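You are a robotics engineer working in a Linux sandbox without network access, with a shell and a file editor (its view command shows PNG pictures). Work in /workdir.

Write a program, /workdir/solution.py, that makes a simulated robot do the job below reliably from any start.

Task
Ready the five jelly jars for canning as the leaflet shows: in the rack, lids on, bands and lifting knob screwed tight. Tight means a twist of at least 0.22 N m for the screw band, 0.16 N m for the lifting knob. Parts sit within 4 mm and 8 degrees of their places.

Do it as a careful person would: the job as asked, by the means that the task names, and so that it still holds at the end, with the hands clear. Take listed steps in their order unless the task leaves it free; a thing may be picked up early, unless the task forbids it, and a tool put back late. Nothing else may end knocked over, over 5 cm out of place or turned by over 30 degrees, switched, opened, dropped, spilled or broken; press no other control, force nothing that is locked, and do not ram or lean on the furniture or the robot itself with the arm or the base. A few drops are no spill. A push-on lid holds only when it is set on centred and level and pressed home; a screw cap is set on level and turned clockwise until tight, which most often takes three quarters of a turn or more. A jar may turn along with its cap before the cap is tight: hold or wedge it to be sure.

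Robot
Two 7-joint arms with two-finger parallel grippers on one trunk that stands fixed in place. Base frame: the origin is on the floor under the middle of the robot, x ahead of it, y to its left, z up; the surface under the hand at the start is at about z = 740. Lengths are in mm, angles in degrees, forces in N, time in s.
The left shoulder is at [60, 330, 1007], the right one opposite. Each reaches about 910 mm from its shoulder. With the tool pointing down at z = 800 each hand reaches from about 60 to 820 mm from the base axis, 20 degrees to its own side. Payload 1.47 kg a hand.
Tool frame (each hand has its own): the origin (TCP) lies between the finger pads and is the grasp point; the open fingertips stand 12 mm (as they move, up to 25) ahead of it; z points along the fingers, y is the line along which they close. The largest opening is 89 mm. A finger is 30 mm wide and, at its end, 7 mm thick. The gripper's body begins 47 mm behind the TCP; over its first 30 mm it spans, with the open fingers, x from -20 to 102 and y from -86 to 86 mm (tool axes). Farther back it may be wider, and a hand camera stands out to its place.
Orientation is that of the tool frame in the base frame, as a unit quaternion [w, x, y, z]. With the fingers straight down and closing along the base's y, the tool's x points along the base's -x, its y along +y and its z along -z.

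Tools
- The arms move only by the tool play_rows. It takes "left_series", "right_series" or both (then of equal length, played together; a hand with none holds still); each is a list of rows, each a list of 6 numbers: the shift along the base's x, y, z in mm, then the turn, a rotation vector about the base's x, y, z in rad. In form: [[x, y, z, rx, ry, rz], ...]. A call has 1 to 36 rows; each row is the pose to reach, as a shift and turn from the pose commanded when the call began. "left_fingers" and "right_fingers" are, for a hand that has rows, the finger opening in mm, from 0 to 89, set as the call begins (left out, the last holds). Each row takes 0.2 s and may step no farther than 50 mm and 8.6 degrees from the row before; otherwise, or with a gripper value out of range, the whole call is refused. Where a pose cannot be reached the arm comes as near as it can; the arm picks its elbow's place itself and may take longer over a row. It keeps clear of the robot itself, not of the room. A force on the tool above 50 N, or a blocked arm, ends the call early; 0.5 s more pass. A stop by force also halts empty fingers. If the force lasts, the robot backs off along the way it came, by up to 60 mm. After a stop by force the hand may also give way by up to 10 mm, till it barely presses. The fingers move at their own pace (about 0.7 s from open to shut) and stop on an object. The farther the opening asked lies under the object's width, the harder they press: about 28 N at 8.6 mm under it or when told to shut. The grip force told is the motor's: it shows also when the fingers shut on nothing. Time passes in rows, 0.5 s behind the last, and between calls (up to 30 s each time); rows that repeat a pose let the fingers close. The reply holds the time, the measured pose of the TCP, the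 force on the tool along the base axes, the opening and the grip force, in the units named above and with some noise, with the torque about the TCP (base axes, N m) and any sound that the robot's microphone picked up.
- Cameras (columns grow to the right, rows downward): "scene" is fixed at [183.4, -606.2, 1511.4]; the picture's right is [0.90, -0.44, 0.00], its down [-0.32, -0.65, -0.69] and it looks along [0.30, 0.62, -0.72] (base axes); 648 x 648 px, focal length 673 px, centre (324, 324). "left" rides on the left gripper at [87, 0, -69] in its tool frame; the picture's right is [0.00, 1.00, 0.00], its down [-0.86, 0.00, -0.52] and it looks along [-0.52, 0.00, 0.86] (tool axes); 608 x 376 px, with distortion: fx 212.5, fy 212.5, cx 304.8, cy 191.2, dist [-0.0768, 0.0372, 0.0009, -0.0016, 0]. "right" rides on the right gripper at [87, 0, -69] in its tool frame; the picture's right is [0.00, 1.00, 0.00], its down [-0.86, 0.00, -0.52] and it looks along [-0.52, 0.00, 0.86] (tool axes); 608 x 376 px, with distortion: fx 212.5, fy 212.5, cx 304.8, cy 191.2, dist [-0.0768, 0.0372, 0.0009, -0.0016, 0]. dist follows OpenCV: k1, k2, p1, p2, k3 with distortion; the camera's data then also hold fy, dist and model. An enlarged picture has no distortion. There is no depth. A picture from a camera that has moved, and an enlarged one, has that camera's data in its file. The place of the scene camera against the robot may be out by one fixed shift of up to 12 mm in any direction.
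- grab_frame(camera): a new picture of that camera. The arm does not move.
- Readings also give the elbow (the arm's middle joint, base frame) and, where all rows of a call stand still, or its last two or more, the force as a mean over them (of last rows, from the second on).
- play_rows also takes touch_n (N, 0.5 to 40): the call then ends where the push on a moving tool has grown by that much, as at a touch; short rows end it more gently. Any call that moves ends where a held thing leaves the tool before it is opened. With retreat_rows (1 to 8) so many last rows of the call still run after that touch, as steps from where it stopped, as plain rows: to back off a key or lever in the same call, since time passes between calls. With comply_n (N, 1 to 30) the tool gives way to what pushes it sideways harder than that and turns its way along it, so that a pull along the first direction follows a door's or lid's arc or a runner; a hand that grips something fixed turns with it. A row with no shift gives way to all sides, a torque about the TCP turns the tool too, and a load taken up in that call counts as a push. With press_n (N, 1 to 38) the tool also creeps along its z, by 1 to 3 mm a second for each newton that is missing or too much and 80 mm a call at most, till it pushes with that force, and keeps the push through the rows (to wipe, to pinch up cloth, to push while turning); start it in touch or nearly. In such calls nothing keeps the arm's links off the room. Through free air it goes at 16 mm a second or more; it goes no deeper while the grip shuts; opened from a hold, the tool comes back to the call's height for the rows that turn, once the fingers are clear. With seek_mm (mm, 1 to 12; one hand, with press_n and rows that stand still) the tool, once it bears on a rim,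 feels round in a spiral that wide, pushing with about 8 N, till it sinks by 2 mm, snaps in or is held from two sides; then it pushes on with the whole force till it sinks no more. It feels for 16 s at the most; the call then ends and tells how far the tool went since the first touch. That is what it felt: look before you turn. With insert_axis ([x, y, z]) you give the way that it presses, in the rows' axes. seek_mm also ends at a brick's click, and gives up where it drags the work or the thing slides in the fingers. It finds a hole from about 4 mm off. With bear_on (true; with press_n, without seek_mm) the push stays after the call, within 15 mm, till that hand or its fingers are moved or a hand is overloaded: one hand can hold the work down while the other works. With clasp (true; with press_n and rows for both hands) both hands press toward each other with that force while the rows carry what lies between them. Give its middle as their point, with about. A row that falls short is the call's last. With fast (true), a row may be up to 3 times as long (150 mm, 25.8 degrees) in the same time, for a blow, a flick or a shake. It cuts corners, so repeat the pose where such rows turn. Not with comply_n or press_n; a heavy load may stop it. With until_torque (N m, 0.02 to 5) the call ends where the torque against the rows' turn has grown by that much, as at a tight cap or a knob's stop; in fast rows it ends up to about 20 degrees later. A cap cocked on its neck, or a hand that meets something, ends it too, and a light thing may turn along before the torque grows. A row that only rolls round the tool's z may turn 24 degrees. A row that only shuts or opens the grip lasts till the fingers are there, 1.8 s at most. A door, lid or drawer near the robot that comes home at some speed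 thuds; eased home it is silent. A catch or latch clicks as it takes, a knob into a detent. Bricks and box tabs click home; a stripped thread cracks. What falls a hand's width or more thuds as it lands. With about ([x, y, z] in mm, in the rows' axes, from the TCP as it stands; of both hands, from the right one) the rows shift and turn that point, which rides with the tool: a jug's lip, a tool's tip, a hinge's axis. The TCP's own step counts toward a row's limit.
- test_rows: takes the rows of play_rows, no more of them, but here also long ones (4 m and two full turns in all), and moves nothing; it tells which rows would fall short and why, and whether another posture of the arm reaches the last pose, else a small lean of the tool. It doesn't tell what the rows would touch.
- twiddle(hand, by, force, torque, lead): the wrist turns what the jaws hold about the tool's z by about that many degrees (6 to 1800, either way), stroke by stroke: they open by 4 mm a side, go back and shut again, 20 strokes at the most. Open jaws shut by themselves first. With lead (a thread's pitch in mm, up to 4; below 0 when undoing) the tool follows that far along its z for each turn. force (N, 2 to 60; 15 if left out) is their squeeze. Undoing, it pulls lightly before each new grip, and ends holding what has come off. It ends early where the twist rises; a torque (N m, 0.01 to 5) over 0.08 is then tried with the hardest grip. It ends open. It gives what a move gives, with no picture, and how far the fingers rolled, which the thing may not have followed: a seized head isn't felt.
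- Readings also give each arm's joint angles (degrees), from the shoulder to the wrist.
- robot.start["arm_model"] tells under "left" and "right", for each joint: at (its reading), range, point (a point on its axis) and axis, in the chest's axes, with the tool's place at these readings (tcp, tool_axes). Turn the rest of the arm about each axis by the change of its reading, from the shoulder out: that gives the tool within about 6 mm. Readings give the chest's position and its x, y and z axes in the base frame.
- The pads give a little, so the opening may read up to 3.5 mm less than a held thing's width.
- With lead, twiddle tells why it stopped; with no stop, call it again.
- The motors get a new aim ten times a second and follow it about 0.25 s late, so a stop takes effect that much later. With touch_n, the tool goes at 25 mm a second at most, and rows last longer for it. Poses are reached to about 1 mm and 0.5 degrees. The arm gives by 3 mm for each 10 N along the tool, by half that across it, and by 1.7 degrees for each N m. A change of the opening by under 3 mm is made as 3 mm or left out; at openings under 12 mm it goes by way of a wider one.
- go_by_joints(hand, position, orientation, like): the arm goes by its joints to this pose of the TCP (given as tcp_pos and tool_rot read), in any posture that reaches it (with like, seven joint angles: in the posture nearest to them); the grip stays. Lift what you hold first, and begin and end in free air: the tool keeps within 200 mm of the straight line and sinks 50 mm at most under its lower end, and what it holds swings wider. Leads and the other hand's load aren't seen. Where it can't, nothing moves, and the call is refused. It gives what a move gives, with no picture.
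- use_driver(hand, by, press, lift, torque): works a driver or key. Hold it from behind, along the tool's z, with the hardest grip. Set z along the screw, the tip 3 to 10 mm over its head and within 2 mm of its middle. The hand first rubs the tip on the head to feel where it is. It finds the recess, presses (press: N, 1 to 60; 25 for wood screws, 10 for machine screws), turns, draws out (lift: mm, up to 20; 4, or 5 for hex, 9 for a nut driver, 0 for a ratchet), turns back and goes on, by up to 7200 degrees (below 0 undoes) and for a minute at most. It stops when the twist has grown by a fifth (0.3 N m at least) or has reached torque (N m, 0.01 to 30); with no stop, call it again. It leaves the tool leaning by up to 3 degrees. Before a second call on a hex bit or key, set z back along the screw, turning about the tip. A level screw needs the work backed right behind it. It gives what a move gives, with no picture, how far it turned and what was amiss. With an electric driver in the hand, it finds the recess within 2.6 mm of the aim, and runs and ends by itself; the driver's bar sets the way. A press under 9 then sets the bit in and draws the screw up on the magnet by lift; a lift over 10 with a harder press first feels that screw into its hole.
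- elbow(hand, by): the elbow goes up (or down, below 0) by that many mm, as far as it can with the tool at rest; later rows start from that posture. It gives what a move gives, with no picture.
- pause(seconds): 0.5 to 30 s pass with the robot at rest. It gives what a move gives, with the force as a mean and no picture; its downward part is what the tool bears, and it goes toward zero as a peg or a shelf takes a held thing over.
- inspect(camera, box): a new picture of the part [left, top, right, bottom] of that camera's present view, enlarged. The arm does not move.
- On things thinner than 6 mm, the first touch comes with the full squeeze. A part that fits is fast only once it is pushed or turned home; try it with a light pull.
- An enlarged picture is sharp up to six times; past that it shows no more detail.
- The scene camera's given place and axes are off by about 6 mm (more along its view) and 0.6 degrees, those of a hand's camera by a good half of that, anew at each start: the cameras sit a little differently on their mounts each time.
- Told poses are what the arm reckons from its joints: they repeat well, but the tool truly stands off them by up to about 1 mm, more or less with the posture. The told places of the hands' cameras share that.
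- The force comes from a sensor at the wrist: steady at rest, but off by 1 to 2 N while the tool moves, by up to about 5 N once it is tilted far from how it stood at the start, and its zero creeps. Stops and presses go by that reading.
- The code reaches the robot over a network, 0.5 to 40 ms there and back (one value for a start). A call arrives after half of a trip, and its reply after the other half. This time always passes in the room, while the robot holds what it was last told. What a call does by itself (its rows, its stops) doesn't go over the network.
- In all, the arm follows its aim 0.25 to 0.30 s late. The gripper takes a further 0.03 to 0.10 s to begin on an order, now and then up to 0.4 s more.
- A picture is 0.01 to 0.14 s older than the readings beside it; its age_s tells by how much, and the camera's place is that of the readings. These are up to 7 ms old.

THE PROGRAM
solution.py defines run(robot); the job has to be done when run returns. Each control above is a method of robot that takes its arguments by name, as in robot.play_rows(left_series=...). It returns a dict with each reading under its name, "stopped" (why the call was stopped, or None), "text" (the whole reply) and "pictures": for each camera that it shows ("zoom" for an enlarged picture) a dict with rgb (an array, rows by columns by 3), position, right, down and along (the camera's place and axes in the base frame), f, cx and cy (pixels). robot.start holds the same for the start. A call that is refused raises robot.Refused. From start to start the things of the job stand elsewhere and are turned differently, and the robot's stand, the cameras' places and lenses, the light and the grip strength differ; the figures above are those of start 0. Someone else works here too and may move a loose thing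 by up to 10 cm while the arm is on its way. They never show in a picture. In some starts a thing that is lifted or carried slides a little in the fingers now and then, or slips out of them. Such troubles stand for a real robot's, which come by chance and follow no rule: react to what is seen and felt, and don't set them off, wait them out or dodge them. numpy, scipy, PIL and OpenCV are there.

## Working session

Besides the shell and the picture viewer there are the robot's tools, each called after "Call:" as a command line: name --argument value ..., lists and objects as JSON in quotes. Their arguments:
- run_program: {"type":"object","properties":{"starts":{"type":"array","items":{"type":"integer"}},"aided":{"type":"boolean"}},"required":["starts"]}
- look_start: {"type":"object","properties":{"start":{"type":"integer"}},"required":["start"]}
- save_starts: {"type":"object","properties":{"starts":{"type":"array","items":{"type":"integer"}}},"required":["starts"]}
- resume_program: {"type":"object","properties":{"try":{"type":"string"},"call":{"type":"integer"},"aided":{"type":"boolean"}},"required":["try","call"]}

Start 0 reads:
clock: 0.0
left_tcp_pos: [407.5, 219.6, 1089.7]
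left_tool_rot: [0.0, -0.001, 1.0, 0.001]
left_ft_force: [0.1, 0.2, 0.0]
left_torque: [-0.03, 0.01, 0.0]
left_finger_gap: 88.8
left_grasp_force: 0.2
left_joint angles: [70.8, -30.8, -39.4, 117.6, -19.1, 87.3, -143.4]
left_elbow: [53.0, 450.0, 1279.0]
right_tcp_pos: [376.5, -108.3, 1101.1]
right_tool_rot: [0.0, 0.0, 1.0, 0.001]
right_ft_force: [0.0, 0.1, 0.2]
right_torque: [-0.02, 0.01, 0.0]
right_finger_gap: 88.8
right_grasp_force: 0.0
right_joint angles: [53.1, -18.3, -14.9, 112.8, -4.6, 84.9, -140.6]
right_elbow: [45.0, -372.9, 1301.1]
chest position: [0.0, -0.1, 1007.1]
chest axes: [[1.0, 0.0004, 0.0], [-0.0004, 1.0, 0.0], [0.0, 0.0, 1.0]]
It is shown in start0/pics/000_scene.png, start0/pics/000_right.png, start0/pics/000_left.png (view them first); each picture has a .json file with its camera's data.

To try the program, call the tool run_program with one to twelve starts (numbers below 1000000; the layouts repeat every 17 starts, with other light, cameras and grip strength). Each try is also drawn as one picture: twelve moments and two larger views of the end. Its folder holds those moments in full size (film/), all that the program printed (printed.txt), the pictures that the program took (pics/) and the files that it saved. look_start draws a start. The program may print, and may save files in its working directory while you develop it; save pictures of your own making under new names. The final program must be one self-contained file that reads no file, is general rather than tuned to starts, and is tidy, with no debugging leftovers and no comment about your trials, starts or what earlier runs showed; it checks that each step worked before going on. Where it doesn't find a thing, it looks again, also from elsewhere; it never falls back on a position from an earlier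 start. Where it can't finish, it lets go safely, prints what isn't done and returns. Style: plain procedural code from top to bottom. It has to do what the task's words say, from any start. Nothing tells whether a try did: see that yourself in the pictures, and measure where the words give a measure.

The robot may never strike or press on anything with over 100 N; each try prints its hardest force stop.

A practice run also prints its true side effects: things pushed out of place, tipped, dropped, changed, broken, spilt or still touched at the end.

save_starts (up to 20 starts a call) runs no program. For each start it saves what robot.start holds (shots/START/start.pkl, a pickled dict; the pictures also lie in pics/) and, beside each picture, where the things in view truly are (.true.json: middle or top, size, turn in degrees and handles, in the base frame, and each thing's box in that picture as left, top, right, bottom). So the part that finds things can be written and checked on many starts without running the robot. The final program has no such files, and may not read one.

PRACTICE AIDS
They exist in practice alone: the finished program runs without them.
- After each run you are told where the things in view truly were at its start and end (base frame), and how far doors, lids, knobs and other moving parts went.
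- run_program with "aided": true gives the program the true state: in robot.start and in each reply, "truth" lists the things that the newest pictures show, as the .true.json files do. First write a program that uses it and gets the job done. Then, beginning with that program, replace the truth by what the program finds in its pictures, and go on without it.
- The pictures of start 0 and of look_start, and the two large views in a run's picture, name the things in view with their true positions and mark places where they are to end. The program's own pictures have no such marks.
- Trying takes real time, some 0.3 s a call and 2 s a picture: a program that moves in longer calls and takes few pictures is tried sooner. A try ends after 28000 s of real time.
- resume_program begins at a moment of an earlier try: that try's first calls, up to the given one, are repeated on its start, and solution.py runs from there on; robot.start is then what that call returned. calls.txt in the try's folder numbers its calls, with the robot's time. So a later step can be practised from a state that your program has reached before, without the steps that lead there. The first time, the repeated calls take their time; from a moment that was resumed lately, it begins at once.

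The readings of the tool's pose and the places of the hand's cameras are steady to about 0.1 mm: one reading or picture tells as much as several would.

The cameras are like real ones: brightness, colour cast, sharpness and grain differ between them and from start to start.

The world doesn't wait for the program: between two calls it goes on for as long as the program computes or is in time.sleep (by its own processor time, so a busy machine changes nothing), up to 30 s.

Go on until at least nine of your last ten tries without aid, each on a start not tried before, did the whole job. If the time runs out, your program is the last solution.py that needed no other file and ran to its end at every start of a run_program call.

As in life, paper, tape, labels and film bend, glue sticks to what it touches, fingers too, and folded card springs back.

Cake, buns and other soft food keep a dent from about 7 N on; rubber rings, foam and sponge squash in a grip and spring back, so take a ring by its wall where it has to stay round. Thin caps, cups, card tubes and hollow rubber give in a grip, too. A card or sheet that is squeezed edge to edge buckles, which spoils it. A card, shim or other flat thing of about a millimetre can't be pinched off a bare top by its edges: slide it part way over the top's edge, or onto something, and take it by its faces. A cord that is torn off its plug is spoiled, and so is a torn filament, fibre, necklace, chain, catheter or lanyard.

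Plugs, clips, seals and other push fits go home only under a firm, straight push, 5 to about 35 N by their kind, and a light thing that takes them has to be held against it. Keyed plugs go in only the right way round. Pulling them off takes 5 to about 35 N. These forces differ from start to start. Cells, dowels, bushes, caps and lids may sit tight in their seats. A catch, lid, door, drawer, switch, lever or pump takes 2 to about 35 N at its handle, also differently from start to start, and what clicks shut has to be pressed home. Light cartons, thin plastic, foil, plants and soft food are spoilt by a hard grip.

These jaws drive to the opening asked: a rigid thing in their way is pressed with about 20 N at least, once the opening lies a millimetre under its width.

```bash
cd /workdir; ls -laR . | head -50; for f in start0/pics/*.json; do echo $f; cat $f; echo; done; nproc; free -g; python3 -c "import cv2,scipy,numpy;print(cv2.__version__,scipy.__version__,numpy.__version__)"
```

```text
.:
total 16
drwxr-xr-x  4 agent agent 4096 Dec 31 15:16 .
drwxr-xr-x 22 root  root  4096 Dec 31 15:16 ..
drwxr-xr-x  2 agent agent 4096 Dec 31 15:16 pics
drwxr-xr-x  3 agent agent 4096 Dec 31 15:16 start0

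./pics:
total 8
drwxr-xr-x 2 agent agent 4096 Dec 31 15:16 .
drwxr-xr-x 4 agent agent 4096 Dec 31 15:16 ..

./start0:
total 12
drwxr-xr-x 3 agent agent 4096 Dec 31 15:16 .
drwxr-xr-x 4 agent agent 4096 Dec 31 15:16 ..
drwxr-xr-x 2 agent agent 4096 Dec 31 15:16 pics

./start0/pics:
total 1400
drwxr-xr-x 2 agent agent   4096 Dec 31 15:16 .
drwxr-xr-x 3 agent agent   4096 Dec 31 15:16 ..
-rw-r--r-- 1 agent agent    270 Jan  1  1970 000_left.json
-rw-r--r-- 1 agent agent 360301 Jan  1  1970 000_left.png
-rw-r--r-- 1 agent agent    273 Jan  1  1970 000_right.json
-rw-r--r-- 1 agent agent 347715 Jan  1  1970 000_right.png
-rw-r--r-- 1 agent agent    196 Jan  1  1970 000_scene.json
-rw-r--r-- 1 agent agent 701301 Jan  1  1970 000_scene.png
start0/pics/000_left.json
{"position": [322.3, 220.5, 1158.6], "right": [-0.0031, 1.0, 0.0008], "down": [0.856, 0.0022, 0.5169], "along": [0.5169, 0.0023, -0.856], "f": 212.5, "cx": 304.8, "cy": 191.2, "fy": 212.5, "dist": [-0.0768, 0.0372, 0.0009, -0.0016, 0], "model": "radial", "age_s": 0.036}
start0/pics/000_right.json
{"position": [290.2, -109.5, 1169.1], "right": [-0.0002, 1.0, 0.0009], "down": [0.8562, -0.0002, 0.5168], "along": [0.5168, 0.0008, -0.8562], "f": 212.5, "cx": 304.8, "cy": 191.2, "fy": 212.5, "dist": [-0.0768, 0.0372, 0.0009, -0.0016, 0], "model": "radial", "age_s": 0.03}
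start0/pics/000_scene.json
{"position": [183.4, -606.2, 1511.4], "right": [0.8978, -0.4404, 0.0], "down": [-0.3186, -0.6495, -0.6904], "along": [0.3041, 0.6199, -0.7234], "f": 672.9, "cx": 324.0, "cy": 324.0, "age_s": 0.02}
2
               total        used        free      shared  buff/cache   available
Mem:               3           0           3           0           0           3
Swap:              0           0           0
4.12.0 1.16.1 2.3.5
```

View /workdir/start0/pics/000_scene.png

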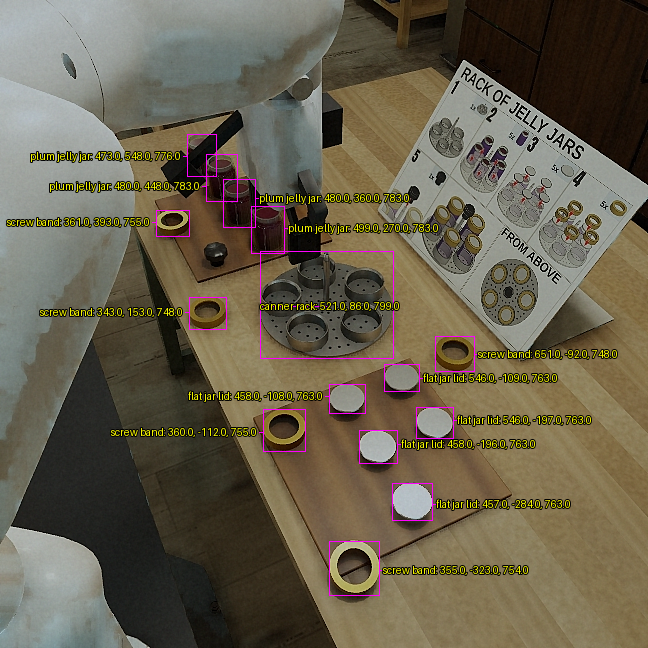

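View /workdir/start0/pics/000_right.png

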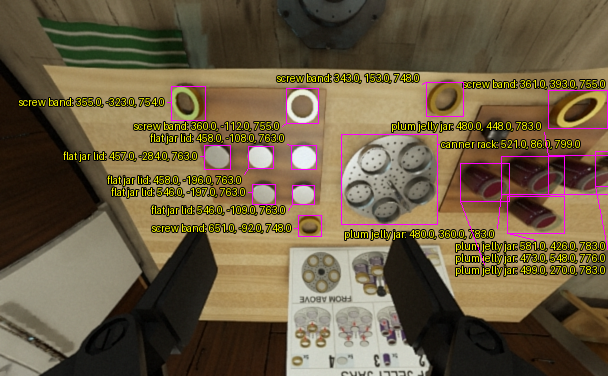

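View /workdir/start0/pics/000_left.png

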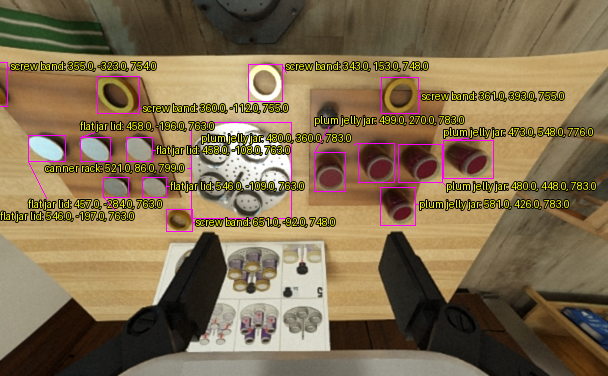

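Call:
save_starts --starts '[0,1,2,3,4,5,6,7,8,9,10,11,12,13,14,15,16]'

```text
shots/0: start.pkl, pics/000_scene.true.json, pics/000_right.true.json, pics/000_left.true.json
shots/1: start.pkl, pics/000_scene.true.json, pics/000_right.true.json, pics/000_left.true.json
shots/2: start.pkl, pics/000_scene.true.json, pics/000_right.true.json, pics/000_left.true.json
shots/3: start.pkl, pics/000_scene.true.json, pics/000_right.true.json, pics/000_left.true.json
shots/4: start.pkl, pics/000_scene.true.json, pics/000_right.true.json, pics/000_left.true.json
shots/5: start.pkl, pics/000_scene.true.json, pics/000_right.true.json, pics/000_left.true.json
shots/6: start.pkl, pics/000_scene.true.json, pics/000_right.true.json, pics/000_left.true.json
shots/7: start.pkl, pics/000_scene.true.json, pics/000_right.true.json, pics/000_left.true.json
shots/8: start.pkl, pics/000_scene.true.json, pics/000_right.true.json, pics/000_left.true.json
shots/9: start.pkl, pics/000_scene.true.json, pics/000_right.true.json, pics/000_left.true.json
shots/10: start.pkl, pics/000_scene.true.json, pics/000_right.true.json, pics/000_left.true.json
shots/11: start.pkl, pics/000_scene.true.json, pics/000_right.true.json, pics/000_left.true.json
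shots/12: start.pkl, pics/000_scene.true.json, pics/000_right.true.json, pics/000_left.true.json
shots/13: start.pkl, pics/000_scene.true.json, pics/000_right.true.json, pics/000_left.true.json
shots/14: start.pkl, pics/000_scene.true.json, pics/000_right.true.json, pics/000_left.true.json
shots/15: start.pkl, pics/000_scene.true.json, pics/000_right.true.json, pics/000_left.true.json
shots/16: start.pkl, pics/000_scene.true.json, pics/000_right.true.json, pics/000_left.true.json
```

```bash
cd /workdir; ls -R . | head -60
```

```text
.:
pics
shots
start0

./pics:

./shots:
0
1
10
11
12
13
14
15
16
2
3
4
5
6
7
8
9

./shots/0:
pics
start.pkl

./shots/0/pics:
000_left.json
000_left.png
000_left.true.json
000_right.json
000_right.png
000_right.true.json
000_scene.json
000_scene.png
000_scene.true.json

./shots/1:
pics
start.pkl

./shots/1/pics:
000_left.json
000_left.png
000_left.true.json
000_right.json
000_right.png
000_right.true.json
000_scene.json
000_scene.png
000_scene.true.json

./shots/10:
pics
start.pkl
```

```bash
cd /workdir; cat shots/0/pics/000_left.true.json; echo; cat shots/0/pics/000_scene.true.json; python3 -c "
import pickle
d=pickle.load(open('shots/0/start.pkl','rb'))
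for k,v in d.items():
    if k=='pictures':
        for c,p in v.items(): print(c,{a:(b if a!='rgb' else b.shape) for a,b in p.items()})
    else: print(k,':',v)
"
```

```text
{"time_s": 0.0, "things": [{"name": "canner rack", "centre": [521.0, 86.0, 799.0], "size": [216.0, 216.0, 119.0], "yaw": -86.0, "tilt": 0, "foot_top_z": [740.0, 859.0], "box": [191, 122, 291, 218]}, {"name": "plum jelly jar", "centre": [480.0, 448.0, 783.0], "size": [55.0, 55.0, 72.0], "yaw": -90.0, "tilt": 0, "foot_top_z": [747.0, 819.0], "box": [398, 144, 442, 182]}, {"name": "flat jar lid", "centre": [458.0, -108.0, 763.0], "size": [50.0, 50.0, 5.0], "yaw": -90.0, "tilt": 0, "foot_top_z": [761.0, 766.0], "box": [126, 137, 152, 161]}, {"name": "plum jelly jar", "centre": [480.0, 360.0, 783.0], "size": [55.0, 55.0, 72.0], "yaw": -90.0, "tilt": 0, "foot_top_z": [747.0, 819.0], "box": [358, 143, 394, 182]}, {"name": "flat jar lid", "centre": [458.0, -196.0, 763.0], "size": [50.0, 50.0, 5.0], "yaw": -90.0, "tilt": 0, "foot_top_z": [761.0, 766.0], "box": [80, 137, 110, 161]}, {"name": "plum jelly jar", "centre": [581.0, 426.0, 783.0], "size": [55.0, 55.0, 72.0], "yaw": 162.0, "tilt": 0, "foot_top_z": [747.0, 819.0], "box": [380, 187, 415, 225]}, {"name": "flat jar lid", "centre": [457.0, -284.0, 763.0], "size": [50.0, 50.0, 5.0], "yaw": -90.0, "tilt": 0, "foot_top_z": [761.0, 766.0], "box": [28, 135, 65, 161]}, {"name": "plum jelly jar", "centre": [473.0, 548.0, 776.0], "size": [55.0, 55.0, 72.0], "yaw": -71.0, "tilt": 0, "foot_top_z": [740.0, 812.0], "box": [443, 140, 493, 178]}, {"name": "flat jar lid", "centre": [546.0, -109.0, 763.0], "size": [50.0, 50.0, 5.0], "yaw": -90.0, "tilt": 0, "foot_top_z": [761.0, 766.0], "box": [142, 177, 166, 197]}, {"name": "plum jelly jar", "centre": [499.0, 270.0,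 783.0], "size": [55.0, 55.0, 72.0], "yaw": 16.0, "tilt": 0, "foot_top_z": [747.0, 819.0], "box": [314, 152, 345, 191]}, {"name": "flat jar lid", "centre": [546.0, -197.0, 763.0], "size": [50.0, 50.0, 5.0], "yaw": -90.0, "tilt": 0, "foot_top_z": [761.0, 766.0], "box": [103, 177, 128, 197]}, {"name": "screw band", "centre": [651.0, -92.0, 748.0], "size": [58.0, 58.0, 16.0], "yaw": 67.0, "tilt": 0, "foot_top_z": [740.0, 755.0], "box": [166, 209, 192, 231]}, {"name": "screw band", "centre": [360.0, -112.0, 755.0], "size": [58.0, 58.0, 16.0], "yaw": 140.0, "tilt": 0, "foot_top_z": [747.0, 762.0], "box": [97, 76, 139, 113]}, {"name": "screw band", "centre": [355.0, -323.0, 754.0], "size": [58.0, 58.0, 16.0], "yaw": 26.0, "tilt": 13, "foot_top_z": [737.0, 771.0], "box": [-39, 62, 7, 106]}, {"name": "screw band", "centre": [361.0, 393.0, 755.0], "size": [58.0, 58.0, 16.0], "yaw": -92.0, "tilt": 0, "foot_top_z": [747.0, 762.0], "box": [381, 77, 418, 113]}, {"name": "screw band", "centre": [343.0, 153.0, 748.0], "size": [58.0, 58.0, 16.0], "yaw": -121.0, "tilt": 0, "foot_top_z": [740.0, 755.0], "box": [248, 64, 282, 101]}]}
{"time_s": 0.0, "things": [{"name": "canner rack", "centre": [521.0, 86.0, 799.0], "size": [216.0, 216.0, 119.0], "yaw": -86.0, "tilt": 0, "foot_top_z": [740.0, 859.0], "box": [260, 251, 393, 358]}, {"name": "plum jelly jar", "centre": [480.0, 448.0, 783.0], "size": [55.0, 55.0, 72.0], "yaw": -90.0, "tilt": 0, "foot_top_z": [747.0, 819.0], "box": [206, 154, 237, 201]}, {"name": "flat jar lid", "centre": [458.0, -108.0, 763.0], "size": [50.0, 50.0, 5.0], "yaw": -90.0, "tilt": 0, "foot_top_z": [761.0, 766.0], "box": [329, 384, 365, 413]}, {"name": "plum jelly jar", "centre": [480.0, 360.0, 783.0], "size": [55.0, 55.0, 72.0], "yaw": -90.0, "tilt": 0, "foot_top_z":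 [747.0, 819.0], "box": [223, 179, 255, 227]}, {"name": "flat jar lid", "centre": [458.0, -196.0, 763.0], "size": [50.0, 50.0, 5.0], "yaw": -90.0, "tilt": 0, "foot_top_z": [761.0, 766.0], "box": [359, 430, 397, 463]}, {"name": "plum jelly jar", "centre": [581.0, 426.0, 783.0], "size": [55.0, 55.0, 72.0], "yaw": 162.0, "tilt": 0, "foot_top_z": [747.0, 819.0]}, {"name": "flat jar lid", "centre": [457.0, -284.0, 763.0], "size": [50.0, 50.0, 5.0], "yaw": -90.0, "tilt": 0, "foot_top_z": [761.0, 766.0], "box": [392, 483, 432, 520]}, {"name": "plum jelly jar", "centre": [473.0, 548.0, 776.0], "size": [55.0, 55.0, 72.0], "yaw": -71.0, "tilt": 0, "foot_top_z": [740.0, 812.0], "box": [187, 134, 216, 176]}, {"name": "flat jar lid", "centre": [546.0, -109.0, 763.0], "size": [50.0, 50.0, 5.0], "yaw": -90.0, "tilt": 0, "foot_top_z": [761.0, 766.0], "box": [384, 364, 419, 391]}, {"name": "plum jelly jar", "centre": [499.0, 270.0, 783.0], "size": [55.0, 55.0, 72.0], "yaw": 16.0, "tilt": 0, "foot_top_z": [747.0, 819.0], "box": [251, 206, 284, 253]}, {"name": "flat jar lid", "centre": [546.0, -197.0, 763.0], "size": [50.0, 50.0, 5.0], "yaw": -90.0, "tilt": 0, "foot_top_z": [761.0, 766.0], "box": [416, 407, 453, 438]}, {"name": "screw band", "centre": [651.0, -92.0, 748.0], "size": [58.0, 58.0, 16.0], "yaw": 67.0, "tilt": 0, "foot_top_z": [740.0, 755.0], "box": [435, 336, 474, 371]}, {"name": "screw band", "centre": [360.0, -112.0, 755.0], "size": [58.0, 58.0, 16.0], "yaw": 140.0, "tilt": 0, "foot_top_z": [747.0, 762.0], "box": [263, 409, 305, 451]}, {"name": "screw band", "centre": [355.0, -323.0, 754.0], "size": [58.0, 58.0, 16.0], "yaw": 26.0, "tilt": 13, "foot_top_z": [737.0, 771.0], "box": [329, 541, 379, 595]}, {"name": "screw band", "centre": [361.0, 393.0, 755.0], "size": [58.0, 58.0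, 16.0], "yaw": -92.0, "tilt": 0, "foot_top_z": [747.0, 762.0], "box": [156, 210, 189, 236]}, {"name": "screw band", "centre": [343.0, 153.0, 748.0], "size": [58.0, 58.0, 16.0], "yaw": -121.0, "tilt": 0, "foot_top_z": [740.0, 755.0], "box": [189, 297, 226, 329]}]}stopped : None
text : clock: 0.0
left_tcp_pos: [407.5, 219.6, 1089.7]
left_tool_rot: [0.0, -0.001, 1.0, 0.001]
left_ft_force: [0.1, 0.2, 0.0]
left_torque: [-0.03, 0.01, 0.0]
left_finger_gap: 88.8
left_grasp_force: 0.2
left_joint angles: [70.8, -30.8, -39.4, 117.6, -19.1, 87.3, -143.4]
left_elbow: [53.0, 450.0, 1279.0]
right_tcp_pos: [376.5, -108.3, 1101.1]
right_tool_rot: [0.0, 0.0, 1.0, 0.001]
right_ft_force: [0.0, 0.1, 0.2]
right_torque: [-0.02, 0.01, 0.0]
right_finger_gap: 88.8
right_grasp_force: 0.0
right_joint angles: [53.1, -18.3, -14.9, 112.8, -4.6, 84.9, -140.6]
right_elbow: [45.0, -372.9, 1301.1]
chest position: [0.0, -0.1, 1007.1]
chest axes: [[1.0, 0.0004, 0.0], [-0.0004, 1.0, 0.0], [0.0, 0.0, 1.0]]
clock : 0.0
left_tcp_pos : [407.5, 219.6, 1089.7]
left_tool_rot : [0.0, -0.001, 1.0, 0.001]
left_ft_force : [0.1, 0.2, 0.0]
left_torque : [-0.03, 0.01, 0.0]
left_finger_gap : 88.8
left_grasp_force : 0.2
left_joint angles : [70.8, -30.8, -39.4, 117.6, -19.1, 87.3, -143.4]
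left_elbow : [53.0, 450.0, 1279.0]
right_tcp_pos : [376.5, -108.3, 1101.1]
right_tool_rot : [0.0, 0.0, 1.0, 0.001]
right_ft_force : [0.0, 0.1, 0.2]
right_torque : [-0.02, 0.01, 0.0]
right_finger_gap : 88.8
right_grasp_force : 0.0
right_joint angles : [53.1, -18.3, -14.9, 112.8, -4.6, 84.9, -140.6]
right_elbow : [45.0, -372.9, 1301.1]
chest position : [0.0, -0.1, 1007.1]
chest axes : [[1.0, 0.0004, 0.0], [-0.0004, 1.0, 0.0], [0.0, 0.0, 1.0]]
scene {'position': array([ 183.4, -606.2, 1511.4]), 'right': array([ 0.8978, -0.4404,  0.    ]), 'down': array([-0.3186, -0.6495, -0.6904]), 'along': array([ 0.3041,  0.6199, -0.7234]), 'f': 672.9, 'cx': 324.0, 'cy': 324.0, 'age_s': 0.02, 'rgb': (648, 648, 3)}
right {'position': array([ 290.2, -109.5, 1169.1]), 'right': array([-2.e-04,  1.e+00,  9.e-04]), 'down': array([ 8.562e-01, -2.000e-04,  5.168e-01]), 'along': array([ 5.168e-01,  8.000e-04, -8.562e-01]), 'f': 212.5, 'cx': 304.8, 'cy': 191.2, 'fy': 212.5, 'dist': array([-0.0768,  0.0372,  0.0009, -0.0016,  0.    ]), 'model': 'radial', 'age_s': 0.03, 'rgb': (376, 608, 3)}
left {'position': array([ 322.3,  220.5, 1158.6]), 'right': array([-3.1e-03,  1.0e+00,  8.0e-04]), 'down': array([0.856 , 0.0022, 0.5169]), 'along': array([ 0.5169,  0.0023, -0.856 ]), 'f': 212.5, 'cx': 304.8, 'cy': 191.2, 'fy': 212.5, 'dist': array([-0.0768,  0.0372,  0.0009, -0.0016,  0.    ]), 'model': 'radial', 'age_s': 0.036, 'rgb': (376, 608, 3)}
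arm_model : {'left': {'at': [70.79, -30.8, -39.42, 117.58, -19.06, 87.3, -143.41], 'range': [[-175.0, 175.0], [-116.0, 118.0], [-175.0, 175.0], [-3.0, 181.0], [-175.0, 175.0], [-95.0, 178.0], [-175.0, 175.0]], 'point': [[60.0, 330.0, 0.0], [60.0, 330.0, 0.0], [10.6, 471.7, 251.7], [53.6, 449.7, 272.4], [346.4, 264.5, 329.5], [346.4, 264.5, 329.5], [407.6, 219.4, 232.5]], 'axis': [[0.0, 0.0, -1.0], [0.9443, 0.3291, 0.0], [0.1685, -0.4835, -0.859], [0.5499, 0.7693, -0.3251], [-0.8031, 0.594, 0.0472], [0.5947, 0.8039, 0.0011], [-0.0005, -0.001, 1.0]], 'slides': [False, False, False, False, False, False, False], 'tcp': [407.7, 219.6, 82.7], 'tool_axes': [[-1.0, -0.0017, -0.0005], [-0.0017, 1.0, 0.001], [0.0005, 0.001, -1.0]]}, 'right': {'at': [53.1, -18.26, -14.87, 112.78, -4.59, 84.87, -140.58], 'range': [[-175.0, 175.0], [-116.0, 118.0], [-175.0, 175.0], [-3.0, 181.0], [-175.0, 175.0], [-95.0, 178.0], [-175.0, 175.0]], 'point': [[60.0, -330.0, 0.0], [60.0, -330.0, 0.0], [4.9, -403.4, 278.3], [44.6, -373.0, 294.1], [317.6, -157.1, 340.8], [317.6, -157.1, 340.8], [376.4, -108.8, 243.9]], 'axis': [[0.0, 0.0, 1.0], [-0.7997, 0.6004, 0.0], [-0.1881, -0.2505, 0.9497], [-0.6266, 0.7752, 0.0804], [0.7701, 0.6317, -0.0885], [-0.6341, 0.7732, 0.0006], [0.0003, 0.0011, -1.0]], 'slides': [False, False, False, False, False, False, False], 'tcp': [376.5, -108.6, 94.1], 'tool_axes': [[-1.0, 0.0012, -0.0003], [0.0012, 1.0, 0.0011], [0.0003, 0.0011, -1.0]]}}
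```

Call:
look_start --start 1

```text
clock: 0.0
left_tcp_pos: [356.7, 162.1, 1120.8]
left_tool_rot: [0.0, 0.0, 1.0, 0.0]
left_ft_force: [-0.1, -0.1, -0.2]
left_torque: [0.01, -0.01, 0.0]
left_finger_gap: 89.0
left_grasp_force: 0.1
left_joint angles: [52.5, -26.9, -16.7, 116.0, -7.5, 89.9, -142.5]
left_elbow: [18.1, 409.0, 1290.9]
right_tcp_pos: [428.6, -175.6, 1072.0]
right_tool_rot: [0.0, 0.002, 1.0, 0.0]
right_ft_force: [0.0, -0.1, 0.0]
right_torque: [0.02, 0.0, 0.0]
right_finger_gap: 89.0
right_grasp_force: 0.1
right_joint angles: [83.7, -26.1, -48.7, 114.9, -19.4, 83.5, -139.4]
right_elbow: [89.0, -430.9, 1284.9]
chest position: [-0.0, -0.0, 1006.9]
chest axes: [[1.0, 0.0004, 0.0], [-0.0004, 1.0, 0.0], [0.0, 0.0, 1.0]]
pictures: runs/002_start1/pics/000_scene.png, runs/002_start1/pics/000_right.png, runs/002_start1/pics/000_left.png
```

View /workdir/runs/002_start1/pics/000_scene.png

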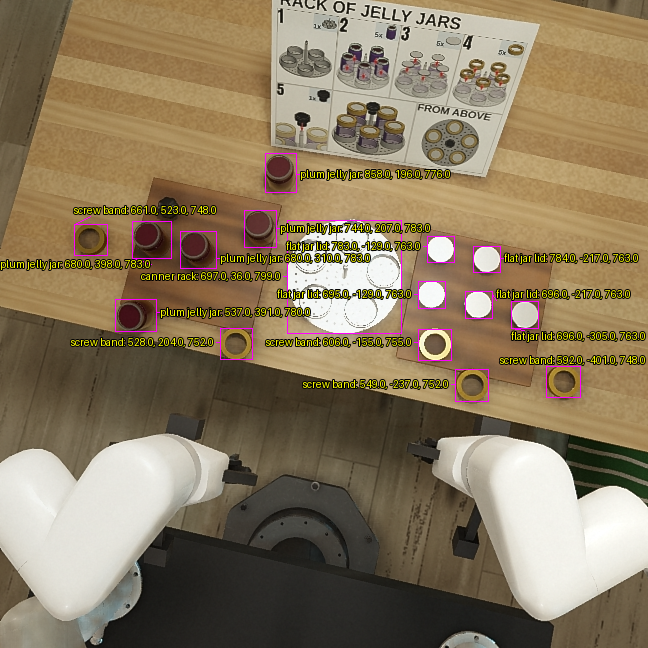

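```bash
cd /workdir; mkdir -p dev tmp; cat > dev/mont.py <<'E'
import sys,cv2,numpy as np
def mont(files,cols,out,scale=1.0):
    ims=[cv2.imread(f) if isinstance(f,str) else f for f in files]
    ims=[cv2.resize(i,None,fx=scale,fy=scale,interpolation=cv2.INTER_AREA if scale<1 else cv2.INTER_CUBIC) for i in ims]
    h=max(i.shape[0] for i in ims);w=max(i.shape[1] for i in ims)
    rows=(len(ims)+cols-1)//cols
    M=np.zeros((rows*h,cols*w,3),np.uint8)
    for k,i in enumerate(ims):
        M[k//cols*h:k//cols*h+i.shape[0],k%cols*w:k%cols*w+i.shape[1]]=i
    cv2.imwrite(out,M)
if __name__=='__main__':
    mont(sys.argv[4:],int(sys.argv[1]),sys.argv[3],float(sys.argv[2]))
E
python3 dev/mont.py 3 1 tmp/a.png shots/{0,1,2,3,4,5,6,7,8}/pics/000_scene.png
python3 dev/mont.py 3 1 tmp/b.png shots/{9,10,11,12,13,14,15,16}/pics/000_scene.png
python3 - <<'E'
import json,glob
for s in range(17):
    T={}
    for c in ('scene','left','right'):
        for t in json.load(open(f'/workdir/shots/{s}/pics/000_{c}.true.json'))['things']:
            T[(t['name'],tuple(t['centre']))]=t
    print('start',s)
    import collections
    G=collections.defaultdict(list)
    for (n,c),t in sorted(T.items()): G[(n,tuple(t['size']))].append(f"{[int(x) for x in c]}"+(f"t{t['tilt']}" if t['tilt'] else '')+(f" yaw{t['yaw']} {t['foot_top_z']}" if 'rack' in n else ''))
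    for k,v in G.items(): print('  ',k,' '.join(v))
E
```

```text
start 0
   ('canner rack', (216.0, 216.0, 119.0)) [521, 86, 799] yaw-86.0 [740.0, 859.0]
   ('flat jar lid', (50.0, 50.0, 5.0)) [457, -284, 763] [458, -196, 763] [458, -108, 763] [546, -197, 763] [546, -109, 763]
   ('plum jelly jar', (55.0, 55.0, 72.0)) [473, 548, 776] [480, 360, 783] [480, 448, 783] [499, 270, 783] [581, 426, 783]
   ('screw band', (58.0, 58.0, 16.0)) [343, 153, 748] [355, -323, 754]t13 [360, -112, 755] [361, 393, 755] [651, -92, 748]
start 1
   ('canner rack', (216.0, 216.0, 119.0)) [697, 36, 799] yaw-89.0 [740.0, 859.0]
   ('flat jar lid', (50.0, 50.0, 5.0)) [695, -129, 763] [696, -305, 763] [696, -217, 763] [783, -129, 763] [784, -217, 763]
   ('plum jelly jar', (55.0, 55.0, 72.0)) [537, 391, 780]t12 [680, 310, 783] [680, 398, 783] [744, 207, 783] [858, 196, 776]
   ('screw band', (58.0, 58.0, 16.0)) [528, 204, 752]t8 [549, -237, 752]t9 [592, -401, 748] [606, -155, 755] [661, 523, 748]
start 2
   ('canner rack', (216.0, 216.0, 119.0)) [610, -10, 799] yaw-90.0 [740.0, 859.0]
   ('flat jar lid', (50.0, 50.0, 5.0)) [589, -191, 763] [592, -279, 763] [594, -367, 763] [677, -188, 763] [680, -276, 763]
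   ('plum jelly jar', (55.0, 55.0, 72.0)) [458, -67, 776] [473, 469, 776] [580, 260, 783] [580, 348, 783] [656, 478, 776]
   ('screw band', (58.0, 58.0, 16.0)) [436, -152, 751]t7 [437, 183, 752]t10 [504, -282, 755] [536, -493, 748] [675, 180, 755]
start 3
   ('canner rack', (216.0, 216.0, 119.0)) [613, 81, 799] yaw-93.0 [740.0, 859.0]
   ('flat jar lid', (50.0, 50.0, 5.0)) [587, -122, 763] [591, -210, 763] [596, -298, 763] [674, -117, 763] [679, -205, 763]
   ('plum jelly jar', (55.0, 55.0, 72.0)) [580, 360, 783] [580, 448, 783] [590, 273, 783] [701, 419, 783] [758, 317, 776]
   ('screw band', (58.0, 58.0, 16.0)) [456, -365, 751]t7 [471, 361, 755] [481, -265, 755] [499, -127, 755] [601, 594, 748]
start 4
   ('canner rack', (216.0, 216.0, 119.0)) [560, 40, 799] yaw-90.0 [740.0, 859.0]
   ('flat jar lid', (50.0, 50.0, 5.0)) [515, -319, 763] [531, -233, 763] [547, -146, 763] [617, -249, 763] [633, -162, 763]
   ('plum jelly jar', (55.0, 55.0, 72.0)) [420, 337, 783] [530, 310, 783] [530, 398, 783] [541, 492, 776] [649, 200, 783]
   ('screw band', (58.0, 58.0, 16.0)) [385, -206, 752]t8 [406, -23, 748] [554, 212, 755] [588, -367, 755] [674, 350, 752]t9
start 5
   ('canner rack', (216.0, 216.0, 119.0)) [562, 49, 799] yaw-90.0 [740.0, 859.0]
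   ('flat jar lid', (50.0, 50.0, 5.0)) [535, -307, 763] [542, -219, 763] [549, -132, 763] [630, -226, 763] [636, -138, 763]
   ('plum jelly jar', (55.0, 55.0, 72.0)) [406, 138, 776] [527, 313, 783] [530, 401, 783] [678, 218, 779]t9 [722, 374, 776]
   ('screw band', (58.0, 58.0, 16.0)) [398, -12, 748] [421, 333, 755] [454, -225, 755] [532, -448, 748] [544, 214, 755]
start 6
   ('canner rack', (216.0, 216.0, 119.0)) [710, 148, 799] yaw-92.0 [740.0, 859.0]
   ('flat jar lid', (50.0, 50.0, 5.0)) [655, -25, 763] [658, -112, 763] [662, -200, 763] [742, -21, 763] [746, -109, 763]
   ('plum jelly jar', (55.0, 55.0, 72.0)) [590, 383, 783] [680, 410, 783] [680, 498, 783] [683, 631, 776] [697, 314, 783]
   ('screw band', (58.0, 58.0, 16.0)) [529, 104, 748] [539, 296, 752]t9 [576, -32, 755] [585, 478, 755] [616, -321, 748]
start 7
   ('canner rack', (216.0, 216.0, 119.0)) [696, 47, 799] yaw-93.0 [740.0, 859.0]
   ('flat jar lid', (50.0, 50.0, 5.0)) [698, -321, 763] [701, -233, 763] [704, -145, 763] [789, -236, 763] [792, -148, 763]
   ('plum jelly jar', (55.0, 55.0, 72.0)) [534, 130, 776] [678, 244, 783] [693, 318, 783] [701, 406, 783] [778, 260, 783]
   ('screw band', (58.0, 58.0, 16.0)) [578, -329, 755] [613, -231, 755] [616, 337, 755] [628, -120, 755] [801, 442, 754]t13
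start 8
   ('canner rack', (216.0, 216.0, 119.0)) [660, 40, 799] yaw-90.0 [740.0, 859.0]
   ('flat jar lid', (50.0, 50.0, 5.0)) [641, -172, 763] [642, -348, 763] [642, -260, 763] [729, -172, 763] [730, -260, 763]
   ('plum jelly jar', (55.0, 55.0, 72.0)) [630, 310, 783] [630, 398, 783] [652, 521, 776] [674, 210, 783] [770, 353, 781]t14
   ('screw band', (58.0, 58.0, 16.0)) [491, 224, 753]t10 [496, -63, 748] [499, 130, 748] [534, -258, 755] [553, -173, 755]
start 9
   ('canner rack', (216.0, 216.0, 119.0)) [694, 87, 799] yaw-97.0 [740.0, 859.0]
   ('flat jar lid', (50.0, 50.0, 5.0)) [683, -293, 763] [683, -205, 763] [683, -118, 763] [771, -205, 763] [771, -117, 763]
   ('plum jelly jar', (55.0, 55.0, 72.0)) [615, 595, 776] [680, 360, 783] [680, 448, 783] [697, 281, 783] [874, 307, 776]
   ('screw band', (58.0, 58.0, 16.0)) [529, -92, 751]t8 [538, -309, 752]t9 [586, 297, 755] [595, -206, 755] [786, 432, 755]
start 10
   ('canner rack', (216.0, 216.0, 119.0)) [665, 40, 799] yaw-94.0 [740.0, 859.0]
   ('flat jar lid', (50.0, 50.0, 5.0)) [630, -318, 763] [630, -230, 763] [630, -142, 763] [718, -230, 763] [718, -142, 763]
   ('plum jelly jar', (55.0, 55.0, 72.0)) [490, 111, 776] [640, 393, 783] [645, 305, 783] [728, 202, 783] [748, 350, 783]
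   ('screw band', (58.0, 58.0, 16.0)) [490, -229, 753]t10 [526, 301, 755] [542, -318, 755] [560, -454, 748] [562, 212, 755]
start 11
   ('canner rack', (216.0, 216.0, 119.0)) [560, 40, 799] yaw-90.0 [740.0, 859.0]
   ('flat jar lid', (50.0, 50.0, 5.0)) [520, -347, 763] [531, -259, 763] [541, -172, 763] [618, -270, 763] [629, -183, 763]
   ('plum jelly jar', (55.0, 55.0, 72.0)) [481, 502, 776] [487, 216, 783] [530, 310, 783] [530, 398, 783] [622, 339, 783]
   ('screw band', (58.0, 58.0, 16.0)) [396, 253, 753]t12 [401, 147, 748] [426, -159, 755] [448, -351, 755] [694, 207, 748]
start 12
   ('canner rack', (216.0, 216.0, 119.0)) [560, 90, 799] yaw-90.0 [740.0, 859.0]
   ('flat jar lid', (50.0, 50.0, 5.0)) [530, -268, 763] [530, -180, 763] [530, -92, 763] [618, -180, 763] [618, -92, 763]
   ('plum jelly jar', (55.0, 55.0, 72.0)) [403, 39, 776] [554, 359, 783] [564, 447, 783] [649, 352, 783] [659, 451, 783]
   ('screw band', (58.0, 58.0, 16.0)) [390, 136, 748] [415, -357, 748] [461, 390, 755] [541, -376, 748] [718, -113, 748]
start 13
   ('canner rack', (216.0, 216.0, 119.0)) [575, -58, 799] yaw-94.0 [740.0, 859.0]
   ('flat jar lid', (50.0, 50.0, 5.0)) [530, -418, 763] [530, -330, 763] [530, -242, 763] [618, -330, 763] [618, -242, 763]
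   ('plum jelly jar', (55.0, 55.0, 72.0)) [397, 199, 780]t10 [405, -112, 776] [548, 213, 783] [556, 301, 783] [636, 180, 783]
   ('screw band', (58.0, 58.0, 16.0)) [444, -278, 755] [461, 328, 755] [532, -540, 748] [639, 294, 755] [642, -433, 755]
start 14
   ('canner rack', (216.0, 216.0, 119.0)) [614, 49, 799] yaw-91.0 [740.0, 859.0]
   ('flat jar lid', (50.0, 50.0, 5.0)) [597, -130, 763] [599, -218, 763] [601, -306, 763] [685, -128, 763] [687, -215, 763]
   ('plum jelly jar', (55.0, 55.0, 72.0)) [448, 113, 776] [580, 310, 783] [580, 398, 783] [722, 397, 781]t13 [757, 211, 776]
   ('screw band', (58.0, 58.0, 16.0)) [460, -238, 753]t10 [481, 509, 748] [490, 234, 755] [509, -132, 755] [599, -431, 748]
start 15
   ('canner rack', (216.0, 216.0, 119.0)) [560, 40, 799] yaw-90.0 [740.0, 859.0]
   ('flat jar lid', (50.0, 50.0, 5.0)) [528, -337, 763] [536, -249, 763] [543, -161, 763] [623, -256, 763] [631, -169, 763]
   ('plum jelly jar', (55.0, 55.0, 72.0)) [510, 239, 783] [526, 318, 783] [526, 406, 783] [616, 397, 783] [678, 215, 779]t9
   ('screw band', (58.0, 58.0, 16.0)) [378, 258, 752]t8 [396, 116, 748] [399, 8, 748] [401, -131, 752]t9 [623, -376, 755]
start 16
   ('canner rack', (216.0, 216.0, 119.0)) [654, 133, 799] yaw-94.0 [740.0, 859.0]
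   ('flat jar lid', (50.0, 50.0, 5.0)) [629, -39, 763] [631, -127, 763] [632, -215, 763] [717, -38, 763] [719, -126, 763]
   ('plum jelly jar', (55.0, 55.0, 72.0)) [496, 455, 781]t12 [531, 574, 776] [637, 395, 783] [640, 483, 783] [745, 317, 783]
   ('screw band', (58.0, 58.0, 16.0)) [529, -333, 748] [543, -129, 755] [546, 372, 755] [656, -310, 748] [677, 608, 748]
```

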